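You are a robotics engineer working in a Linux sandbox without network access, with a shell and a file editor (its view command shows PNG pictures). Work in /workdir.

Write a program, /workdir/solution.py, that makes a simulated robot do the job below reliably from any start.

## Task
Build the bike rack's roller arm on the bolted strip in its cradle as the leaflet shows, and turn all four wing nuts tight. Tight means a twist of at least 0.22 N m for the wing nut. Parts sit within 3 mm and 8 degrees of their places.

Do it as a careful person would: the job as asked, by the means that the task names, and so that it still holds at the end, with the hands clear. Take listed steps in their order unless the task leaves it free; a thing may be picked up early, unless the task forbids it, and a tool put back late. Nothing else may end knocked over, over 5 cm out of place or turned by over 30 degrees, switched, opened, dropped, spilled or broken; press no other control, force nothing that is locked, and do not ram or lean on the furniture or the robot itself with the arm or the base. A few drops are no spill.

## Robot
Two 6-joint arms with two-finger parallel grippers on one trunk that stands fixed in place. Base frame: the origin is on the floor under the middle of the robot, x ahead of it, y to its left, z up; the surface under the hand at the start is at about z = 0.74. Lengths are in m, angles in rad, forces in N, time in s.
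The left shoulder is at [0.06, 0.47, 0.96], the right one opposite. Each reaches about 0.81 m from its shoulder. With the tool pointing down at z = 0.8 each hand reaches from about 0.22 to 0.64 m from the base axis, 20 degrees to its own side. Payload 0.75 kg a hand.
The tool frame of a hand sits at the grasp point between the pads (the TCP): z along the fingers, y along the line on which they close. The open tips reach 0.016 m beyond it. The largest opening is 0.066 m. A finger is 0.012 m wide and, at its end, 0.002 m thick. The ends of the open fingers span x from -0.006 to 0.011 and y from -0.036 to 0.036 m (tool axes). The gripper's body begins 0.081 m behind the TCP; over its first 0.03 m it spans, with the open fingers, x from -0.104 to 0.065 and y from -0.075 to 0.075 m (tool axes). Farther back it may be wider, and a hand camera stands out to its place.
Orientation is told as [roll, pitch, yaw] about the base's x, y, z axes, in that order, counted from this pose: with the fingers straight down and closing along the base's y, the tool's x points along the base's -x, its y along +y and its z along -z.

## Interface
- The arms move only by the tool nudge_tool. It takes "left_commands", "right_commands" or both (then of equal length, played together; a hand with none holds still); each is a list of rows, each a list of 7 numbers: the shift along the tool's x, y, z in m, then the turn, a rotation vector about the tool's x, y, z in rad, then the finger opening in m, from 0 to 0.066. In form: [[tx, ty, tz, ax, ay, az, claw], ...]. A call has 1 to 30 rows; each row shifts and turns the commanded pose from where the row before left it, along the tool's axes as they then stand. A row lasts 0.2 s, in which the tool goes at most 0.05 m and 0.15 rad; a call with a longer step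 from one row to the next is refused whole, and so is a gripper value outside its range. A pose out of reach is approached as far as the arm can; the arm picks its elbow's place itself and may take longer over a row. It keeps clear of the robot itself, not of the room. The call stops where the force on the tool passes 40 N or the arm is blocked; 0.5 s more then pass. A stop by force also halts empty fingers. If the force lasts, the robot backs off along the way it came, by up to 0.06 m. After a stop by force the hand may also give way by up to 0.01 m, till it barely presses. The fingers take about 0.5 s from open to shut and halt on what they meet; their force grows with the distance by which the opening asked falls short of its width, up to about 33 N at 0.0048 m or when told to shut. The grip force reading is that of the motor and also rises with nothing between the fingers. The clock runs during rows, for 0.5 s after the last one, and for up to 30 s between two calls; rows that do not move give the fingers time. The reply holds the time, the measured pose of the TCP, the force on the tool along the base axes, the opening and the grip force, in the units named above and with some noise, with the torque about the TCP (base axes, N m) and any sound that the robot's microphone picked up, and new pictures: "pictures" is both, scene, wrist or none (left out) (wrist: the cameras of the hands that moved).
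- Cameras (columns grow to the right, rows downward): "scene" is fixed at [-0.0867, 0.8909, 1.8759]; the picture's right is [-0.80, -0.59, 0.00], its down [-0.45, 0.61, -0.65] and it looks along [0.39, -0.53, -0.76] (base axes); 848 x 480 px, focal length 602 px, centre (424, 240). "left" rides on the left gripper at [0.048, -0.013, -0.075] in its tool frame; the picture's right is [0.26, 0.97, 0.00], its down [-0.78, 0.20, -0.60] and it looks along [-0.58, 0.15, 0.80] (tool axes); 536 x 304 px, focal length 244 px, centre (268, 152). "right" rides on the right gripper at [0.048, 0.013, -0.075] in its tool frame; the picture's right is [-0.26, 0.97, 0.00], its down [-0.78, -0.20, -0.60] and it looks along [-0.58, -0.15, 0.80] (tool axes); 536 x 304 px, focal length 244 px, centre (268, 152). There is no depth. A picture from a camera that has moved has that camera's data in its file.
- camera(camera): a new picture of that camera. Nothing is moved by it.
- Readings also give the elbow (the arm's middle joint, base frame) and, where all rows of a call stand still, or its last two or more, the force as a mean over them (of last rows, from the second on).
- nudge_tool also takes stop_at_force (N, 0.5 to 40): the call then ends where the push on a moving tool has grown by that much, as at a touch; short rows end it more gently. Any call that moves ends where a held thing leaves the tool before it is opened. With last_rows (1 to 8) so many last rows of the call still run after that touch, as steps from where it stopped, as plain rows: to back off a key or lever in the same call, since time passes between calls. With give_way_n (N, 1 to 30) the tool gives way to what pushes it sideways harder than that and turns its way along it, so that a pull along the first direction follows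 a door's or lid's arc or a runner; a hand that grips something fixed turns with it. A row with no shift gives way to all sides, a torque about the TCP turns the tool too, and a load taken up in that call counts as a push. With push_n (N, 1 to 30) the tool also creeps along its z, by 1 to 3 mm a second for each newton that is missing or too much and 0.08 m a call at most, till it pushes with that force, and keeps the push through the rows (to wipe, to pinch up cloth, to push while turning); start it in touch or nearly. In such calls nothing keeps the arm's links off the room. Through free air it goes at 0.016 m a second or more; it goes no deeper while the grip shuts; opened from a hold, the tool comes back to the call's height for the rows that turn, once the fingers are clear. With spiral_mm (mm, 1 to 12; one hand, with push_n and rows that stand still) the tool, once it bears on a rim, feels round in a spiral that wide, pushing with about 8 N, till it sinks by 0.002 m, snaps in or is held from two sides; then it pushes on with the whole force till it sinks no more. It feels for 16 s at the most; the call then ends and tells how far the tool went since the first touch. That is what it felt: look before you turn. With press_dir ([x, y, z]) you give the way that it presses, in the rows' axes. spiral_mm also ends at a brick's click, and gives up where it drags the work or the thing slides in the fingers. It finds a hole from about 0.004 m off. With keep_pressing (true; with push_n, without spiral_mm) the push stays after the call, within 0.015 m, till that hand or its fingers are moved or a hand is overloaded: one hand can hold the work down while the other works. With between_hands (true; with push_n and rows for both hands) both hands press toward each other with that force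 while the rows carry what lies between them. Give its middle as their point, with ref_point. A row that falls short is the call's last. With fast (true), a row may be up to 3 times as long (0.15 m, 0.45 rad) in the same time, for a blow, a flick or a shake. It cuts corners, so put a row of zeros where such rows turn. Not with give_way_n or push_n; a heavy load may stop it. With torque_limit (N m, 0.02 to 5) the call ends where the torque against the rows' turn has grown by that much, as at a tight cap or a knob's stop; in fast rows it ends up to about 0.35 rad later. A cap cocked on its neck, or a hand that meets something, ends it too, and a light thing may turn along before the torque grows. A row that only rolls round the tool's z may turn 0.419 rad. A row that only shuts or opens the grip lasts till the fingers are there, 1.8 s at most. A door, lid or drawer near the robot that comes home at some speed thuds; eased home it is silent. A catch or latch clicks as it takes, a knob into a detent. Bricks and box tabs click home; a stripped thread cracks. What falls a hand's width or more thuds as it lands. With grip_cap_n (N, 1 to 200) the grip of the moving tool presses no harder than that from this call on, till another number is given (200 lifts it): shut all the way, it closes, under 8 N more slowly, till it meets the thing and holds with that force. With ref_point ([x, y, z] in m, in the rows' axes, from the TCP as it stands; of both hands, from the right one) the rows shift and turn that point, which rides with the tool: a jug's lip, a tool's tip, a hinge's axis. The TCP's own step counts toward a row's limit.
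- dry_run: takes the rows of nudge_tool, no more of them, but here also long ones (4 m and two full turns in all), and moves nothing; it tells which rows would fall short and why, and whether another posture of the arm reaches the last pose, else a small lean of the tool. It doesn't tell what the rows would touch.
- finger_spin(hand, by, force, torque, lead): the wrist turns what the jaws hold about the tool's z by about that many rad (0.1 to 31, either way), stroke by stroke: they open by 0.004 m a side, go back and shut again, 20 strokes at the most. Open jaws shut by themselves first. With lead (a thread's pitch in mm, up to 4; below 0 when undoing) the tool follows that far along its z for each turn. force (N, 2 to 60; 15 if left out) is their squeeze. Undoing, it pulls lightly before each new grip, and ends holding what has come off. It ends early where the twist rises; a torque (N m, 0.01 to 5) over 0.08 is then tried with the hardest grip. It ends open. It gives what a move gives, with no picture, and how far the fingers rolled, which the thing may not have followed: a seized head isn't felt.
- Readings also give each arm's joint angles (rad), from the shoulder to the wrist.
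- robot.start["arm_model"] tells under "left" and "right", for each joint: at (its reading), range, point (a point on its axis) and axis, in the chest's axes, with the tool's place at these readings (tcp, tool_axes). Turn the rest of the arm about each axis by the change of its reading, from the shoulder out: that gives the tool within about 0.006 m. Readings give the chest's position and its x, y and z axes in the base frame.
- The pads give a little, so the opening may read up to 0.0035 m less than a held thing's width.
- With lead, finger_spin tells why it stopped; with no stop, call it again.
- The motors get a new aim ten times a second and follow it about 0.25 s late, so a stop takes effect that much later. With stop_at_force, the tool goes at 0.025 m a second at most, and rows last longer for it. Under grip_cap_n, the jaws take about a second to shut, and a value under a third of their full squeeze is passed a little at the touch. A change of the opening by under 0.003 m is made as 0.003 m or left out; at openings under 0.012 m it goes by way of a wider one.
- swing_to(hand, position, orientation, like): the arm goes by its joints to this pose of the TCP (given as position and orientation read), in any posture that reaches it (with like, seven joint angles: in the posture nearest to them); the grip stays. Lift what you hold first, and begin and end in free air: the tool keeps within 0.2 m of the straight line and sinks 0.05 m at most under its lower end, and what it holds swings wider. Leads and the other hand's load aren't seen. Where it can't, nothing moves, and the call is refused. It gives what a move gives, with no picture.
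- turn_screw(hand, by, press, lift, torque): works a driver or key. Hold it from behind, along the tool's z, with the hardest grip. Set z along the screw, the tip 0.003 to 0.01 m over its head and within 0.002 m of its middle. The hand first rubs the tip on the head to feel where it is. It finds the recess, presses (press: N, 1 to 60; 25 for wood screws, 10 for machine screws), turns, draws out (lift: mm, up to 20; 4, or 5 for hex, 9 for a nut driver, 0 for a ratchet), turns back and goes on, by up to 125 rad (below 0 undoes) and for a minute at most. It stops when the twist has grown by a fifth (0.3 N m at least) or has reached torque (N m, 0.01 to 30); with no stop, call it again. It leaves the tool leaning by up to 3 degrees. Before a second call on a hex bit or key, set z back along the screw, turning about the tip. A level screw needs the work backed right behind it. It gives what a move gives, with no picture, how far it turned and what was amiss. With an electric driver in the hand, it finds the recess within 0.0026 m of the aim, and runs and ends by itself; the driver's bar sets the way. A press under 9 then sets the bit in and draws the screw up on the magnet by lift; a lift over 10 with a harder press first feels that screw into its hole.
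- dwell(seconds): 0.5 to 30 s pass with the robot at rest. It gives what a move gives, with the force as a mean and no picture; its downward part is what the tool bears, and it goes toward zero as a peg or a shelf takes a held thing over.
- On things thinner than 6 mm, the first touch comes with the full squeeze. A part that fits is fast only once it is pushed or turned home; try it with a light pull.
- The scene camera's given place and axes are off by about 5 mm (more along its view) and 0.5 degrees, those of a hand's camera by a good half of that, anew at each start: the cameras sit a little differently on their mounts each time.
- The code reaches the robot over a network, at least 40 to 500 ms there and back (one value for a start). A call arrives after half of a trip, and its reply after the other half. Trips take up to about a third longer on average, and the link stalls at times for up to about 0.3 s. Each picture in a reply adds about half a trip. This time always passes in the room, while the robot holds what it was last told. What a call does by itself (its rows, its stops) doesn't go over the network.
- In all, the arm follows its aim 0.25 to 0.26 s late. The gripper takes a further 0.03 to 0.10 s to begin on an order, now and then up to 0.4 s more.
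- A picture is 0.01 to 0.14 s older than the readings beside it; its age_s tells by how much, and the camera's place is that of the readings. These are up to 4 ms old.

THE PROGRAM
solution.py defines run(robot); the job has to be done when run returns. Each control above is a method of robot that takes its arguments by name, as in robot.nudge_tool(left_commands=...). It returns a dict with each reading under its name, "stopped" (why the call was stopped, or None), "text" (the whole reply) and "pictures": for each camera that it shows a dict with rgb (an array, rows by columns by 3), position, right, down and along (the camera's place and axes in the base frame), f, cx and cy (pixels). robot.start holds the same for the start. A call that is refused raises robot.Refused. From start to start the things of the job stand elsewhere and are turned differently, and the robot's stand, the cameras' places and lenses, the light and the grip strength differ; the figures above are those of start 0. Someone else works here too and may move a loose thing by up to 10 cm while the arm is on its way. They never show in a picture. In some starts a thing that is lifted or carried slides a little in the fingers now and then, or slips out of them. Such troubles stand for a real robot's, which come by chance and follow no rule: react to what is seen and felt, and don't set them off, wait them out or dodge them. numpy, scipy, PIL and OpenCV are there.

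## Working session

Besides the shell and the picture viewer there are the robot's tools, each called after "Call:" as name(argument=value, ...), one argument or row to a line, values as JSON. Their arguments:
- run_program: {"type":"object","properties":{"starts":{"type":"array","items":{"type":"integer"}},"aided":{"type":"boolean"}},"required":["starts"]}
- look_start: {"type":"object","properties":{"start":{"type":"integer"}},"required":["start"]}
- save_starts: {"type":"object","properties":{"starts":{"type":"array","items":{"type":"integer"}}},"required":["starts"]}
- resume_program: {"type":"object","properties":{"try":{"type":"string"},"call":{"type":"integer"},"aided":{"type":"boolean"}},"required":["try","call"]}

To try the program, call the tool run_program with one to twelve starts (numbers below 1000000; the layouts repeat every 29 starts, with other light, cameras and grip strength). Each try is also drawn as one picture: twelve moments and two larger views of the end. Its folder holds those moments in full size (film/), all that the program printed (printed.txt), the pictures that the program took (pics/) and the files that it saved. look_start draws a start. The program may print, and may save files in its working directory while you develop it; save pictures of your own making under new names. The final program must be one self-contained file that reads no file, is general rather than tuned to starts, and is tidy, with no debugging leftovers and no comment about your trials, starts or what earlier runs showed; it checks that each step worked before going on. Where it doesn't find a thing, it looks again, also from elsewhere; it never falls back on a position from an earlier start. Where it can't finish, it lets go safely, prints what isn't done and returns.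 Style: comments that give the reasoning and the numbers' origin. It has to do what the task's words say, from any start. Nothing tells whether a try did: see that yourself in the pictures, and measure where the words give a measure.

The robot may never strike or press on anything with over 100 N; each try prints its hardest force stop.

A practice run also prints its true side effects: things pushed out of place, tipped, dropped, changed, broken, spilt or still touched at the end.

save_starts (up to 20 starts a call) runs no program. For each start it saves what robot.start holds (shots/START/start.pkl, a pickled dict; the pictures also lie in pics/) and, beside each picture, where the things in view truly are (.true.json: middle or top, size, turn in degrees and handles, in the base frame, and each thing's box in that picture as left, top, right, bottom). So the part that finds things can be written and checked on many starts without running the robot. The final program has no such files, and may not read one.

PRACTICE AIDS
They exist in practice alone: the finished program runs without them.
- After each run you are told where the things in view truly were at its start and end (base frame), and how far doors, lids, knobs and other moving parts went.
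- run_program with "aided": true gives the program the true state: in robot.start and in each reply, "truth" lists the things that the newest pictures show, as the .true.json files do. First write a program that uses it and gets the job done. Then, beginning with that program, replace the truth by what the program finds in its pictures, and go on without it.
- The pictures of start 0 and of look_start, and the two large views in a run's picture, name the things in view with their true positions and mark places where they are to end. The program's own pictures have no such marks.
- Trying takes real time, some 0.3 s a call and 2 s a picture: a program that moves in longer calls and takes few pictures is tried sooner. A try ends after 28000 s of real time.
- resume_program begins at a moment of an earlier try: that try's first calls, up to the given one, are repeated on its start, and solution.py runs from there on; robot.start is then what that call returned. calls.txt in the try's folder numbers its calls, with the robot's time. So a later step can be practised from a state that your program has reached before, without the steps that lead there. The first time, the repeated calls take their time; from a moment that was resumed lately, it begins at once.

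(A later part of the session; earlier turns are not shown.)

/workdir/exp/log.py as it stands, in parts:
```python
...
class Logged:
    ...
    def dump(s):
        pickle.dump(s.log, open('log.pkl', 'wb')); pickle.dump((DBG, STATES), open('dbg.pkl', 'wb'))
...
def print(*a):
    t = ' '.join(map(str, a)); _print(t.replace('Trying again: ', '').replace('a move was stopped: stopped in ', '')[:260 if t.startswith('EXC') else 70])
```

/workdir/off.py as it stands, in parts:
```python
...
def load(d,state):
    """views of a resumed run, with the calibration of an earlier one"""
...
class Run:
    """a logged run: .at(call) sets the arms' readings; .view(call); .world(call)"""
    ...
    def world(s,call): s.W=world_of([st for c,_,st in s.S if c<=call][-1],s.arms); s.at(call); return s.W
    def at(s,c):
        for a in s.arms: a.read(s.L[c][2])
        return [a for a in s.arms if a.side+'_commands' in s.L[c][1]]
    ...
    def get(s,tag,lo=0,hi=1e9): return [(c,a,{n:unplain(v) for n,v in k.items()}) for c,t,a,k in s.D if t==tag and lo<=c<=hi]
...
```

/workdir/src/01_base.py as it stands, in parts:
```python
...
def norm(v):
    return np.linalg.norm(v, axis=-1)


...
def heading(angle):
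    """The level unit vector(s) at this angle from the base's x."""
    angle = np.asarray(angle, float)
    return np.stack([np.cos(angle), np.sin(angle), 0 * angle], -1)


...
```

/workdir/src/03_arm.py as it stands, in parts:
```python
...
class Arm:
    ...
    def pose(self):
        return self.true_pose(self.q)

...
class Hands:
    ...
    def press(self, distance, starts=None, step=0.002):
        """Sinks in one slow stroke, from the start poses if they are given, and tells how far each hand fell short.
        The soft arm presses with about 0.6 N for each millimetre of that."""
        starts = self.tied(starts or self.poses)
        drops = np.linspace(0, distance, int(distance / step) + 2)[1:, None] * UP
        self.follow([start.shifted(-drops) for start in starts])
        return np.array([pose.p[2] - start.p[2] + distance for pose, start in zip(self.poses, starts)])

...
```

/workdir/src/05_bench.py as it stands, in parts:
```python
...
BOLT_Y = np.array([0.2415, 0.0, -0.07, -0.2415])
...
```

Call:
run_program(
  starts=[58,59,60,62,63,64,66,67,69],
  aided=true,
)

```text
start 58: the program ran to its end; ended at 3540 s after 1534 calls; force stops 0; side effects: none; picture: runs/040_start58/film.png
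truly, at the start (base frame, m): top strip middle [0.621, 0.089, 0.768], turned -85.0 degrees; rack roller middle [0.412, 0.369, 0.77], turned -62.0 degrees; nylon washer middle [0.46, 0.487, 0.759], turned -90.0 degrees; nylon washer middle [0.46, 0.553, 0.759], turned -90.0 degrees; short spacer middle [0.401, 0.44, 0.759], turned 73.0 degrees; rack roller middle [0.69, -0.195, 0.758], turned -93.0 degrees; nylon washer middle [0.46, -0.227, 0.759], turned -90.0 degrees; nylon washer middle [0.46, -0.293, 0.759], turned -90.0 degrees; short spacer middle [0.524, -0.202, 0.763], turned -54.0 degrees; rope pulley middle [0.571, -0.308, 0.756], turned 150.0 degrees; long spacer middle [0.692, 0.523, 0.758], turned -102.0 degrees; wing nut middle [0.542, 0.552, 0.757], turned 140.0 degrees; wing nut middle [0.369, 0.597, 0.748], turned -142.0 degrees; wing nut middle [0.397, -0.187, 0.748], turned 28.0 degrees; wing nut middle [0.357, -0.275, 0.757], turned 25.0 degrees; bolted strip middle [0.52, 0.13, 0.823], turned -90.0 degrees
truly, at the end (base frame, m): top strip middle [0.522, 0.14, 0.861], turned -90.0 degrees; rack roller middle [0.52, 0.384, 0.818], turned -56.0 degrees; short spacer middle [0.522, 0.071, 0.797], turned 158.0 degrees; rack roller middle [0.523, -0.099, 0.818], turned 176.0 degrees; short spacer middle [0.522, 0.071, 0.839], turned -87.0 degrees; rope pulley middle [0.522, 0.071, 0.818], turned 133.0 degrees; long spacer middle [0.522, 0.142, 0.818], turned 69.0 degrees; wing nut middle [0.524, -0.1, 0.88], turned -91.0 degrees; wing nut middle [0.522, 0.141, 0.88], turned 57.0 degrees; wing nut middle [0.523, 0.071, 0.88], turned 14.0 degrees; wing nut middle [0.52, 0.383, 0.88], turned 55.0 degrees; left peg board middle [0.49, 0.522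, 0.751], turned -89.0 degrees
row 3 (right hand): the held thing left the tool; the commanded pose i
the wing nut has slipped out of the right hand.
the fingers closed to 0.0212 m on a wing nut.
the wing nut has slipped out of the left hand.
the fingers closed to 0.0028 m on a wing nut.
the fingers closed to 0.0284 m on a wing nut.
the wing nut has slipped out of the right hand.
The roller arm is built and its four wing nuts are tight.

start 59: the program ran to its end; ended at 2731 s after 1395 calls; force stops 0; side effects: none; picture: runs/040_start59/film.png
truly, at the start (base frame, m): top strip middle [0.573, -0.004, 0.768], turned -86.0 degrees; rack roller middle [0.393, 0.307, 0.77], turned 65.0 degrees; nylon washer middle [0.41, 0.387, 0.759], turned -90.0 degrees; nylon washer middle [0.41, 0.453, 0.759], turned -90.0 degrees; short spacer middle [0.454, 0.391, 0.763], turned 0.0 degrees; rack roller middle [0.471, -0.396, 0.779], turned -73.0 degrees; nylon washer middle [0.421, -0.338, 0.759], turned -86.0 degrees; nylon washer middle [0.426, -0.404, 0.759], turned -86.0 degrees; short spacer middle [0.491, -0.333, 0.763], turned -86.0 degrees; rope pulley middle [0.554, -0.398, 0.756], turned 74.0 degrees; long spacer middle [0.459, 0.469, 0.784], turned -11.0 degrees; wing nut middle [0.346, 0.476, 0.757], turned -63.0 degrees; wing nut middle [0.309, 0.348, 0.75], turned -8.0 degrees; wing nut middle [0.359, -0.291, 0.747], turned 180.0 degrees; wing nut middle [0.357, -0.409, 0.76], turned -176.0 degrees; bolted strip middle [0.47, 0.03, 0.823], turned -90.0 degrees
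truly, at the end (base frame, m): top strip middle [0.467, 0.029, 0.861], turned -90.0 degrees; rack roller middle [0.47, 0.27, 0.818], turned 67.0 degrees; rack roller middle [0.466, -0.213, 0.818], turned -75.0 degrees; rope pulley middle [0.468, -0.04, 0.818], turned 75.0 degrees; long spacer middle [0.467, 0.029, 0.818], turned -24.0 degrees; wing nut middle [0.468, 0.03, 0.88], turned 175.0 degrees; wing nut middle [0.468, -0.04, 0.88], turned -116.0 degrees; wing nut middle [0.466, -0.212, 0.88], turned 90.0 degrees; wing nut middle [0.47, 0.271, 0.88], turned -122.0 degrees; left peg board middle [0.446, 0.417, 0.751], turned -89.0 degrees; right peg board middle [0.459, -0.368, 0.752], turned -86.0 degrees
row 1 (left hand): the held thing left the tool; the commanded pose is
The roller arm is built and its four wing nuts are tight.

start 60: the program ran to its end; ended at 2991 s after 1400 calls; force stops 1, the hardest at 40 N; side effects: none; picture: runs/040_start60/film.png
truly, at the start (base frame, m): top strip middle [0.581, 0.102, 0.768], turned -93.0 degrees; rack roller middle [0.569, 0.429, 0.779], turned -69.0 degrees; nylon washer middle [0.41, 0.437, 0.759], turned -90.0 degrees; nylon washer middle [0.41, 0.503, 0.759], turned -90.0 degrees; short spacer middle [0.48, 0.437, 0.763], turned -90.0 degrees; rack roller middle [0.581, -0.268, 0.779], turned 148.0 degrees; nylon washer middle [0.411, -0.274, 0.759], turned -87.0 degrees; nylon washer middle [0.415, -0.34, 0.759], turned -87.0 degrees; short spacer middle [0.481, -0.27, 0.763], turned -87.0 degrees; rope pulley middle [0.52, -0.376, 0.753], turned -22.0 degrees; long spacer middle [0.486, 0.517, 0.784], turned 23.0 degrees; wing nut middle [0.288, 0.498, 0.747], turned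 -101.0 degrees; wing nut middle [0.354, 0.519, 0.757], turned 171.0 degrees; wing nut middle [0.364, -0.245, 0.75], turned 14.0 degrees; wing nut middle [0.331, -0.317, 0.757], turned 172.0 degrees; bolted strip middle [0.47, 0.08, 0.823], turned -90.0 degrees
truly, at the end (base frame, m): top strip middle [0.468, 0.08, 0.861], turned -90.0 degrees; rack roller middle [0.47, 0.321, 0.818], turned -65.0 degrees; short spacer middle [0.47, 0.01, 0.839], turned 37.0 degrees; rack roller middle [0.468, -0.161, 0.818], turned 151.0 degrees; short spacer middle [0.467, 0.009, 0.797], turned 87.0 degrees; rope pulley middle [0.469, 0.01, 0.818], turned 97.0 degrees; long spacer middle [0.468, 0.08, 0.818], turned 45.0 degrees; wing nut middle [0.469, 0.08, 0.88], turned -125.0 degrees; wing nut middle [0.47, 0.321, 0.88], turned -113.0 degrees; left peg board middle [0.447, 0.47, 0.751], turned -90.0 degrees; right peg board middle [0.448, -0.305, 0.752], turned -87.0 degrees
row 3 (left hand): the held thing left the tool; the commanded pose is
the wing nut has slipped out of the left hand.
row 9 (left hand): the force on the tool passed its limit at 40 N (the
The roller arm is built and its four wing nuts are tight.

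start 62: the program ran to its end; ended at 2834 s after 1363 calls; force stops 0; side effects: none; picture: runs/040_start62/film.png
truly, at the start (base frame, m): top strip middle [0.623, 0.107, 0.768], turned -88.0 degrees; rack roller middle [0.427, 0.384, 0.77], turned -80.0 degrees; nylon washer middle [0.46, 0.487, 0.759], turned -90.0 degrees; nylon washer middle [0.46, 0.553, 0.759], turned -90.0 degrees; short spacer middle [0.586, 0.449, 0.76], turned 106.0 degrees; rack roller middle [0.38, -0.187, 0.779], turned -1.0 degrees; nylon washer middle [0.468, -0.218, 0.759], turned -92.0 degrees; nylon washer middle [0.465, -0.284, 0.759], turned -92.0 degrees; short spacer middle [0.518, -0.197, 0.763], turned -179.0 degrees; rope pulley middle [0.364, -0.25, 0.756], turned -108.0 degrees; long spacer middle [0.535, 0.56, 0.784], turned 26.0 degrees; wing nut middle [0.546, 0.503, 0.757], turned 170.0 degrees; wing nut middle [0.39, 0.553, 0.76], turned -180.0 degrees; wing nut middle [0.655, -0.3, 0.748], turned -54.0 degrees; wing nut middle [0.398, -0.319, 0.75], turned 178.0 degrees; bolted strip middle [0.52, 0.13, 0.823], turned -90.0 degrees
truly, at the end (base frame, m): top strip middle [0.518, 0.129, 0.861], turned -90.0 degrees; rack roller middle [0.521, 0.373, 0.818], turned -73.0 degrees; short spacer middle [0.518, 0.06, 0.797], turned -153.0 degrees; rack roller middle [0.516, -0.112, 0.818], turned -1.0 degrees; short spacer middle [0.519, 0.06, 0.839], turned 180.0 degrees; rope pulley middle [0.519, 0.06, 0.818], turned -173.0 degrees; long spacer middle [0.518, 0.13, 0.818], turned 29.0 degrees; wing nut middle [0.517, -0.112, 0.88], turned 0.0 degrees; wing nut middle [0.521, 0.371, 0.88], turned 14.0 degrees; wing nut middle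 [0.518, 0.06, 0.88], turned -5.0 degrees; wing nut middle [0.519, 0.13, 0.88], turned 60.0 degrees; left peg board middle [0.493, 0.52, 0.751], turned -90.0 degrees
the wing nut has slipped out of the right hand.
The roller arm is built and its four wing nuts are tight.

start 63: the program ran to its end; ended at 2673 s after 1453 calls; force stops 0; side effects: none; picture: runs/040_start63/film.png
truly, at the start (base frame, m): top strip middle [0.622, -0.053, 0.768], turned -89.0 degrees; rack roller middle [0.433, 0.184, 0.77], turned 93.0 degrees; nylon washer middle [0.46, 0.287, 0.759], turned -90.0 degrees; nylon washer middle [0.46, 0.353, 0.759], turned -90.0 degrees; short spacer middle [0.54, 0.249, 0.761], turned -70.0 degrees; rack roller middle [0.424, -0.42, 0.779], turned 96.0 degrees; nylon washer middle [0.47, -0.421, 0.759], turned -93.0 degrees; nylon washer middle [0.467, -0.487, 0.759], turned -93.0 degrees; short spacer middle [0.54, -0.424, 0.763], turned -93.0 degrees; rope pulley middle [0.537, -0.49, 0.764], turned -93.0 degrees; long spacer middle [0.682, 0.32, 0.758], turned -93.0 degrees; wing nut middle [0.391, 0.342, 0.757], turned -166.0 degrees; wing nut middle [0.543, 0.36, 0.757], turned 180.0 degrees; wing nut middle [0.64, -0.471, 0.757], turned -10.0 degrees; wing nut middle [0.374, -0.469, 0.757], turned -43.0 degrees; bolted strip middle [0.52, -0.07, 0.823], turned -90.0 degrees
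truly, at the end (base frame, m): top strip middle [0.518, -0.071, 0.861], turned -91.0 degrees; short spacer middle [0.516, -0.14, 0.839], turned -23.0 degrees; rack roller middle [0.515, -0.311, 0.818], turned 88.0 degrees; short spacer middle [0.516, -0.14, 0.797], turned 179.0 degrees; rope pulley middle [0.517, -0.14, 0.818], turned -150.0 degrees; long spacer middle [0.518, -0.069, 0.818], turned -14.0 degrees; wing nut middle [0.515, -0.311, 0.88], turned -90.0 degrees; wing nut middle [0.519, 0.172, 0.88], turned -128.0 degrees; wing nut middle [0.517, -0.14, 0.88], turned 71.0 degrees; wing nut middle [0.517, -0.07, 0.88], turned 79.0 degrees; left peg board middle [0.494, 0.32, 0.751], turned -90.0 degrees; right peg board middle [0.504, -0.456, 0.752], turned -93.0 degrees
the fingers closed to 0.0099 m on a wing nut.
The roller arm is built and its four wing nuts are tight.

start 64: the program ran to its end; ended at 2436 s after 1371 calls; force stops 0; side effects: none; picture: runs/040_start64/film.png
truly, at the start (base frame, m): top strip middle [0.58, -0.052, 0.768], turned -89.0 degrees; rack roller middle [0.553, 0.333, 0.779], turned -92.0 degrees; nylon washer middle [0.413, 0.339, 0.759], turned -92.0 degrees; nylon washer middle [0.416, 0.405, 0.759], turned -92.0 degrees; short spacer middle [0.498, 0.31, 0.763], turned -78.0 degrees; rack roller middle [0.537, -0.402, 0.779], turned -97.0 degrees; nylon washer middle [0.398, -0.385, 0.759], turned -97.0 degrees; nylon washer middle [0.39, -0.451, 0.759], turned -97.0 degrees; short spacer middle [0.521, -0.462, 0.763], turned -30.0 degrees; rope pulley middle [0.458, -0.415, 0.761], turned -109.0 degrees; long spacer middle [0.505, 0.427, 0.784], turned -7.0 degrees; wing nut middle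 [0.313, 0.356, 0.757], turned -174.0 degrees; wing nut middle [0.372, 0.362, 0.757], turned -152.0 degrees; wing nut middle [0.433, -0.497, 0.748], turned 144.0 degrees; wing nut middle [0.351, -0.459, 0.757], turned 86.0 degrees; bolted strip middle [0.47, -0.02, 0.823], turned -90.0 degrees
truly, at the end (base frame, m): top strip middle [0.469, -0.021, 0.861], turned -90.0 degrees; rack roller middle [0.471, 0.221, 0.818], turned -93.0 degrees; short spacer middle [0.468, -0.089, 0.839], turned 156.0 degrees; rack roller middle [0.468, -0.261, 0.818], turned -72.0 degrees; short spacer middle [0.469, -0.09, 0.797], turned 22.0 degrees; rope pulley middle [0.469, -0.09, 0.818], turned 66.0 degrees; long spacer middle [0.469, -0.021, 0.818], turned 164.0 degrees; wing nut middle [0.469, -0.262, 0.88], turned 89.0 degrees; wing nut middle [0.469, -0.02, 0.88], turned 87.0 degrees; wing nut middle [0.469, -0.09, 0.88], turned 64.0 degrees; wing nut middle [0.47, 0.221, 0.88], turned -123.0 degrees; left peg board middle [0.449, 0.371, 0.751], turned -92.0 degrees; right peg board middle [0.429, -0.422, 0.752], turned -97.0 degrees
The roller arm is built and its four wing nuts are tight.

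start 66: the program ran to its end; ended at 2756 s after 1606 calls; force stops 0; side effects: none; picture: runs/040_start66/film.png
truly, at the start (base frame, m): top strip middle [0.619, -0.06, 0.768], turned -90.0 degrees; rack roller middle [0.604, 0.292, 0.779], turned -87.0 degrees; nylon washer middle [0.464, 0.285, 0.759], turned -87.0 degrees; nylon washer middle [0.461, 0.351, 0.759], turned -87.0 degrees; short spacer middle [0.399, 0.186, 0.754], turned -87.0 degrees; rack roller middle [0.314, -0.419, 0.757], turned 85.0 degrees; short spacer middle [0.631, -0.461, 0.763], turned -145.0 degrees; rope pulley middle [0.523, -0.409, 0.76], turned 87.0 degrees; long spacer middle [0.565, 0.372, 0.784], turned 14.0 degrees; wing nut middle [0.364, 0.269, 0.757], turned -2.0 degrees; wing nut middle [0.389, 0.363, 0.757], turned 51.0 degrees; wing nut middle [0.353, -0.535, 0.747], turned -76.0 degrees; wing nut middle [0.519, -0.512, 0.756], turned -96.0 degrees; bolted strip middle [0.52, -0.07, 0.823], turned -90.0 degrees; arm cradle middle [0.52, -0.07, 0.76], turned -90.0 degrees
truly, at the end (base frame, m): top strip middle [0.52, -0.07, 0.861], turned -90.0 degrees; rack roller middle [0.518, 0.173, 0.818], turned -83.0 degrees; short spacer middle [0.519, -0.139, 0.839], turned -122.0 degrees; rack roller middle [0.52, -0.31, 0.818], turned -93.0 degrees; short spacer middle [0.52, -0.14, 0.797], turned -22.0 degrees; rope pulley middle [0.52, -0.139, 0.818], turned 65.0 degrees; long spacer middle [0.52, -0.07, 0.818], turned 43.0 degrees; wing nut middle [0.519, -0.139, 0.88], turned -90.0 degrees; wing nut middle [0.519, 0.172, 0.88], turned 25.0 degrees; wing nut middle [0.519, -0.069, 0.88], turned 109.0 degrees; wing nut middle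 [0.519, -0.311, 0.88], turned -22.0 degrees; left peg board middle [0.501, 0.32, 0.751], turned -87.0 degrees; right peg board middle [0.497, -0.461, 0.752], turned -91.0 degrees
the pulley has slipped out of the right hand.
row 3 (left hand): the held thing left the tool; the commanded pose is
The roller arm is built and its four wing nuts are tight.

start 67: the program ran to its end; ended at 3112 s after 1690 calls; force stops 0; side effects: none; picture: runs/040_start67/film.png
truly, at the start (base frame, m): top strip middle [0.62, 0.125, 0.768], turned -90.0 degrees; rack roller middle [0.424, 0.303, 0.77], turned 28.0 degrees; nylon washer middle [0.476, 0.441, 0.759], turned -89.0 degrees; nylon washer middle [0.475, 0.507, 0.759], turned -89.0 degrees; short spacer middle [0.546, 0.442, 0.763], turned -89.0 degrees; rack roller middle [0.686, -0.267, 0.757], turned -87.0 degrees; nylon washer middle [0.46, -0.277, 0.759], turned -90.0 degrees; nylon washer middle [0.46, -0.343, 0.759], turned -90.0 degrees; short spacer middle [0.65, -0.356, 0.759], turned -24.0 degrees; rope pulley middle [0.575, -0.354, 0.756], turned 170.0 degrees; long spacer middle [0.576, 0.518, 0.784], turned -156.0 degrees; wing nut middle [0.36, 0.454, 0.748], turned -6.0 degrees; wing nut middle [0.405, 0.506, 0.76], turned -179.0 degrees; wing nut middle [0.369, -0.242, 0.748], turned 34.0 degrees; wing nut middle [0.412, -0.384, 0.748], turned -73.0 degrees; bolted strip middle [0.52, 0.08, 0.823], turned -90.0 degrees
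truly, at the end (base frame, m): top strip middle [0.519, 0.078, 0.861], turned -91.0 degrees; rack roller middle [0.522, 0.32, 0.818], turned 30.0 degrees; long spacer middle [0.519, 0.079, 0.818], turned -83.0 degrees; wing nut middle [0.519, 0.08, 0.88], turned -2.0 degrees; wing nut middle [0.521, 0.321, 0.88], turned -125.0 degrees; wing nut middle [0.582, -0.008, 0.751], turned 99.0 degrees; wing nut middle [0.517, -0.162, 0.88], turned 89.0 degrees; right peg board middle [0.497, -0.31, 0.752], turned -90.0 degrees; left peg board middle [0.51, 0.475, 0.751], turned -89.0 degrees
the wing nut is not to be seen on its bolt.
a bolt is not to be seen where it was.
Giving up: no wing nut could be brought onto bolt 3. Not done: wing nu

start 69: the program ran to its end; ended at 3347 s after 1576 calls; force stops 0; side effects: none; picture: runs/040_start69/film.png
truly, at the start (base frame, m): top strip middle [0.629, -0.074, 0.768], turned -87.0 degrees; rack roller middle [0.42, 0.185, 0.77], turned -14.0 degrees; nylon washer middle [0.461, 0.29, 0.759], turned -85.0 degrees; nylon washer middle [0.455, 0.355, 0.759], turned -85.0 degrees; short spacer middle [0.533, 0.256, 0.76], turned -174.0 degrees; rack roller middle [0.615, -0.425, 0.779], turned -84.0 degrees; nylon washer middle [0.476, -0.44, 0.759], turned -84.0 degrees; nylon washer middle [0.483, -0.506, 0.759], turned -84.0 degrees; short spacer middle [0.557, -0.406, 0.763], turned 81.0 degrees; rope pulley middle [0.609, -0.537, 0.753], turned -156.0 degrees; long spacer middle [0.53, 0.331, 0.784], turned -162.0 degrees; wing nut middle [0.367, 0.266, 0.757], turned -168.0 degrees; wing nut middle [0.401, 0.332, 0.757], turned 157.0 degrees; wing nut middle [0.364, -0.48, 0.748],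 turned 18.0 degrees; wing nut middle [0.392, -0.531, 0.756], turned 114.0 degrees; bolted strip middle [0.52, -0.07, 0.823], turned -90.0 degrees
truly, at the end (base frame, m): top strip middle [0.517, -0.069, 0.861], turned -91.0 degrees; short spacer middle [0.516, -0.14, 0.839], turned -112.0 degrees; rack roller middle [0.515, -0.311, 0.818], turned -84.0 degrees; short spacer middle [0.516, -0.139, 0.797], turned 23.0 degrees; rope pulley middle [0.517, -0.139, 0.818], turned 8.0 degrees; long spacer middle [0.517, -0.07, 0.818], turned -136.0 degrees; wing nut middle [0.517, -0.139, 0.88], turned 61.0 degrees; wing nut middle [0.516, -0.311, 0.88], turned 91.0 degrees; wing nut middle [0.518, -0.069, 0.88], turned 28.0 degrees; wing nut middle [0.52, 0.172, 0.88], turned -134.0 degrees; right peg board middle [0.512, -0.47, 0.752], turned -84.0 degrees; left peg board middle [0.506, 0.327, 0.751], turned -84.0 degrees
the fingers closed to 0.0144 m on a wing nut.
the fingers closed to 0.0000 m on a wing nut.
the fingers closed to 0.0104 m on a wing nut.
row 3 (right hand): the held thing left the tool; the commanded pose i
the fingers closed to 0.0104 m on a wing nut.
The roller arm is built and its four wing nuts are tight.
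```

```bash
cd /workdir; python3 d.py 040_start67 trouble | cut -c1-120; c=$(python3 d.py 040_start67 trouble | head -1 | cut -d' ' -f1); python3 d.py 040_start67 move,held,bolt,before,pressed,nut,second $((c-50)) $((c+3)) | cut -c1-190 | tail -32; python3 d.py 040_start60 trouble | cut -c1-220
```

```text
979 trouble the wing nut is not to be seen on its bolt
1085 trouble a bolt is not to be seen where it was
937 held wing nut share=0.58 count=102 now=[0.1 0.4 -0.0][-0 1 1]
937 second share=0.66 off=[0.3 -0.4 -0.1]
939 before off=[-0.3 -0.0 14.5]
941 held wing nut share=0.67 count=87 now=[-2.0 0.2 0.3][-1 -17 -1]
941 pressed wing nut depth=[8.6] off=[0.1 -0.2 5.4] tilt=0.28
945 held wing nut share=0.63 count=88 now=[-0.5 0.2 1.0][-1 -2 0]
945 bolt 1 score=0.61 share=0.65 count=160 now=[-0.2 -1.3 -1.2][0 -0 -1]
949 held wing nut share=0.65 count=88 now=[-0.1 -0.0 0.2][-0 0 0]
949 second share=0.73 off=[-0.2 -0.6 -0.4]
951 before off=[-0.4 -0.5 15.0]
953 held wing nut share=0.67 count=89 now=[-0.1 -0.0 0.2][-0 0 -0]
953 pressed wing nut depth=[3.9] off=[0.4 -2.5 10.1] tilt=0.02
955 held wing nut share=0.66 count=88 now=[-0.0 -0.0 -0.1][-0 -1 0]
955 pressed wing nut depth=[4.0] off=[0.3 -2.4 10.0] tilt=0.01
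958 held wing nut share=0.65 count=83 now=[0.2 -0.1 -0.2][-0 -1 -0]
958 bolt 1 score=0.66 share=0.53 count=160 now=[-0.2 -1.5 -0.7][0 -0 -0]
962 held wing nut share=0.63 count=83 now=[-0.3 0.1 0.3][-1 0 -0]
962 second share=0.71 off=[0.1 -0.5 -0.4]
963 before off=[-0.5 0.8 17.0]
965 held wing nut share=0.60 count=83 now=[-0.0 -0.0 -0.1][-0 -1 -0]
965 pressed wing nut depth=[4.2] off=[2.0 -2.2 9.8] tilt=0.00
967 held wing nut share=0.58 count=83 now=[-0.4 0.1 0.5][-1 -2 0]
967 pressed wing nut depth=[5.3] off=[1.8 -3.1 8.7] tilt=0.02
972 nut 1 1 share=0.20 score=0.39 now=[0.3 0.2 -0.1][-1 1 1] height=[5.7]
972 nut 1 1 share=0.19 score=0.37 now=[0.1 0.1 -0.0][2 2 13] height=[5.9]
972 nut 1 1 share=0.46 score=0.69 now=[17.9 -1.0 -0.1][-3 -8 67] height=[5.9]
977 nut 1 1 share=0.13 score=0.16 now=[4.1 -1.5 0.1][-1 -7 -4] height=[6.8]
977 nut 1 1 share=0.19 score=0.21 now=[4.4 0.2 0.1][-4 -3 35] height=[6.8]
977 nut 1 1 share=0.31 score=0.41 now=[-10.3 -1.3 -0.5][-3 -7 56] height=[6.2]
979 nut 1 2 share=0.16 score=0.00 now=[-0.2 -0.5 6.2][5 -8 -0] height=[13.5]
979 nut 1 2 share=0.20 score=0.29 now=[1.9 -0.3 -0.4][-2 -18 179] height=[6.9]
979 nut 1 2 share=0.23 score=0.29 now=[-10.6 -1.0 -0.1][-4 -6 56] height=[7.0]
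842 trouble a move was stopped: stopped in row 3 (left hand): the held thing left the tool; the commanded pose is now the measured one
872 trouble the wing nut has slipped out of the left hand
1130 trouble a move was stopped: stopped in row 9 (left hand): the force on the tool passed its limit at 40 N (the readings are from after the stop); the commanded pose is now the measured one
```

```bash
cd /workdir; cat > t105.py <<'E'
# nut presses: what was measured against the truth
from off import *
import sys,os
rows=[]
for d in sorted(glob.glob('runs/03[013789]*')+glob.glob('runs/040*')):
    R=Run(d[5:]); P=[(c,a,k) for c,a,k in R.get('pressed') if a[0]=='wing nut']
    for n,(c,a,k) in enumerate(P):
        T=R.L[c][2].get('truth') or []; nuts=[t for t in T if t['name']=='wing nut' and t['centre'][2]>.882]; strip=[t for t in T if t['name'] in('top strip',)]
        if not nuts or not strip: continue
        W=R.world(c); arm=[x for x in R.at(c)][0]; t=min(nuts,key=lambda t:norm(t['centre']-arm.pose.p)); s=strip[0]
        ax=heading(np.radians(s['yaw'])); off=min(((np.array(t['centre'])-s['centre']+y*ax)[:2] for y in BOLT_Y),key=norm)
        nxt=[tag for cc,tag,aa,kk in R.D if cc>c and tag in('pressed','nut','bolt','trouble')][:1]
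        rows.append((d[5:],c,1e3*k['depth'],1e3*norm(k['off'][0,:2]),k['tilt'],1e3*norm(off),1e3*t['centre'][2],t['tilt'],nxt[0] if nxt else ''))
pickle.dump(rows,open('/tmp/press.pkl','wb'))
E
python3 t105.py; python3 - <<'E'
import pickle,numpy as np
R=pickle.load(open('/tmp/press.pkl','rb')); print(len(R))
on=lambda r:r[6]<890.5
acc=[r for r in R if r[8]=='nut']; print('accepted',len(acc),'true z pct',np.percentile([r[6] for r in acc],[0,10,50,90,100]),'off pct',np.percentile([r[3] for r in acc],[50,80,90,95,100]).round(1))
for r in acc:
    if r[6]>889 or r[3]>1.9 or r[5]>2.5: print(' A',r[0],r[1],'depth %.1f off %.1f tilt %.2f | true off %.1f z %.0f tilt %d'%r[2:8])
rej=[r for r in R if r[8]=='bolt']; print('rejected',len(rej))
for r in rej:
    if r[6]<889.5: print(' R',r[0],r[1],'depth %.1f off %.1f tilt %.2f | true off %.1f z %.0f tilt %d'%r[2:8])
E
```

```text
179
accepted 124 true z pct [887. 887. 887. 888. 894.] off pct [1.  1.8 2.  2.4 3.6]
 A 030_start16 480 depth 6.2 off 3.1 tilt 0.03 | true off 1.1 z 888 tilt 1
 A 031_start24 1360 depth 5.6 off 2.0 tilt 0.02 | true off 1.0 z 887 tilt 0
 A 031_start25 1210 depth 5.7 off 2.4 tilt 0.13 | true off 1.0 z 890 tilt 9
 A 031_start26 1074 depth 8.2 off 2.7 tilt 0.01 | true off 1.0 z 887 tilt 0
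 A 031_start26 1368 depth 5.6 off 2.6 tilt 0.10 | true off 3.0 z 893 tilt 7
 A 033_start29 624 depth 7.9 off 1.9 tilt 0.02 | true off 0.5 z 887 tilt 0
 A 033_start29 798 depth 5.3 off 2.1 tilt 0.02 | true off 1.1 z 888 tilt 1
 A 033_start33 718 depth 7.5 off 2.5 tilt 0.01 | true off 1.1 z 887 tilt 0
 A 033_start33 1040 depth 5.0 off 2.1 tilt 0.01 | true off 1.4 z 888 tilt 1
 A 033_start39 705 depth 6.4 off 2.0 tilt 0.05 | true off 1.1 z 888 tilt 0
 A 037_start36 293 depth 6.4 off 1.1 tilt 0.01 | true off 2.5 z 887 tilt 0
 A 037_start36 448 depth 6.6 off 0.8 tilt 0.14 | true off 1.4 z 890 tilt 11
 A 039_start39 90 depth 7.8 off 1.9 tilt 0.01 | true off 1.1 z 887 tilt 0
 A 040_start58 543 depth 7.3 off 1.5 tilt 0.02 | true off 2.7 z 887 tilt 0
 A 040_start58 1064 depth 4.9 off 2.3 tilt 0.03 | true off 1.4 z 888 tilt 1
 A 040_start59 537 depth 6.7 off 2.3 tilt 0.02 | true off 1.1 z 887 tilt 0
 A 040_start60 673 depth 6.9 off 2.0 tilt 0.02 | true off 1.1 z 888 tilt 4
 A 040_start63 552 depth 6.4 off 2.7 tilt 0.03 | true off 1.5 z 888 tilt 1
 A 040_start67 490 depth 6.0 off 2.8 tilt 0.04 | true off 0.5 z 888 tilt 1
 A 040_start67 712 depth 6.3 off 0.9 tilt 0.02 | true off 2.5 z 887 tilt 0
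 A 040_start67 967 depth 5.3 off 3.6 tilt 0.02 | true off 4.5 z 894 tilt 4
 A 040_start69 1115 depth 6.1 off 1.9 tilt 0.02 | true off 1.4 z 888 tilt 1
rejected 33
 R 030_start19 1273 depth 2.9 off 2.8 tilt 0.02 | true off 1.4 z 888 tilt 1
 R 031_start22 1042 depth 4.4 off 1.3 tilt 0.01 | true off 1.4 z 887 tilt 0
 R 031_start22 1054 depth 4.2 off 1.4 tilt 0.01 | true off 1.0 z 888 tilt 1
 R 031_start22 1334 depth 4.2 off 1.2 tilt 0.02 | true off 1.4 z 887 tilt 0
 R 031_start26 1040 depth 9.6 off 2.2 tilt 0.20 | true off 1.0 z 888 tilt 1
 R 031_start26 1064 depth 11.9 off 2.4 tilt 0.02 | true off 1.0 z 887 tilt 0
 R 040_start67 941 depth 8.6 off 0.2 tilt 0.28 | true off 1.4 z 887 tilt 21
```

```bash
cd /workdir && ls && wc -l src/*.py && cat b.sh && cat sub.py
```

```text
__pycache__
b.sh
bak
cache
d.py
dev.py
exp
mont.py
off.py
par.sh
pics
runs
shots
solution.py
src
start0
sub.py
t10.py
t100.py
t101.py
t102.py
t103.py
t104.py
t105.py
t11.py
t12.py
t13.py
t14.py
t15.py
t16.py
t17.py
t18.py
t19.py
t20.py
t21.py
t22.py
t23.py
t24.py
t25.py
t26.py
t27.py
t28.py
t29.py
t30.py
t31.py
t32.py
t33.py
t34.py
t35.py
t36.py
t37.py
t38.py
t39.py
t40.py
t41.py
t42.py
t43.py
t44.py
t45.py
t46.py
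t47.py
t48.py
t49.py
t50.py
t51.py
t52.py
t53.py
t54.py
t55.py
t56.py
t57.py
t58.py
t59.py
t60.py
t61.py
t62.py
t63.py
t64.py
t65.py
t66.py
t67.py
t68.py
t69.py
t70.py
t71.py
t72.py
t73.py
t74.py
t75.py
t76.py
t77.py
t78.py
t79.py
t8.py
t80.py
t81.py
t82.py
t83.py
t84.py
t85.py
t86.py
t87.py
t88.py
t89.py
t9.py
t90.py
t91.py
t92.py
t93.py
t94.py
t95.py
t96.py
t97.py
t98.py
t99.py
   123 src/01_base.py
   113 src/02_solid.py
   265 src/03_arm.py
   125 src/04_view.py
   301 src/05_bench.py
   106 src/06_fit.py
   104 src/07_parts.py
   162 src/08_world.py
   300 src/09_plan.py
   252 src/10_find.py
   527 src/11_work.py
   166 src/12_strip.py
   169 src/13_nuts.py
    50 src/14_run.py
  2763 total
#!/bin/bash
cat src/*.py exp/log.py exp/common.py exp/$1.py > solution.py && python3 -m py_compile solution.py && echo built $1
def sub(p,pairs):
    p='/workdir/src/'+[f for f in __import__('os').listdir('/workdir/src') if f.startswith(p)][0]
    s=open(p).read()
    for pr in pairs:
        if len(pr)==3:
            a=s.index(pr[0]); b=s.index(pr[1],a); s=s[:a]+pr[2]+s[b:]
        else:
            a,b=pr; assert s.count(a)==1,(p,a,s.count(a)); s=s.replace(a,b)
    open(p,'w').write(s)
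```

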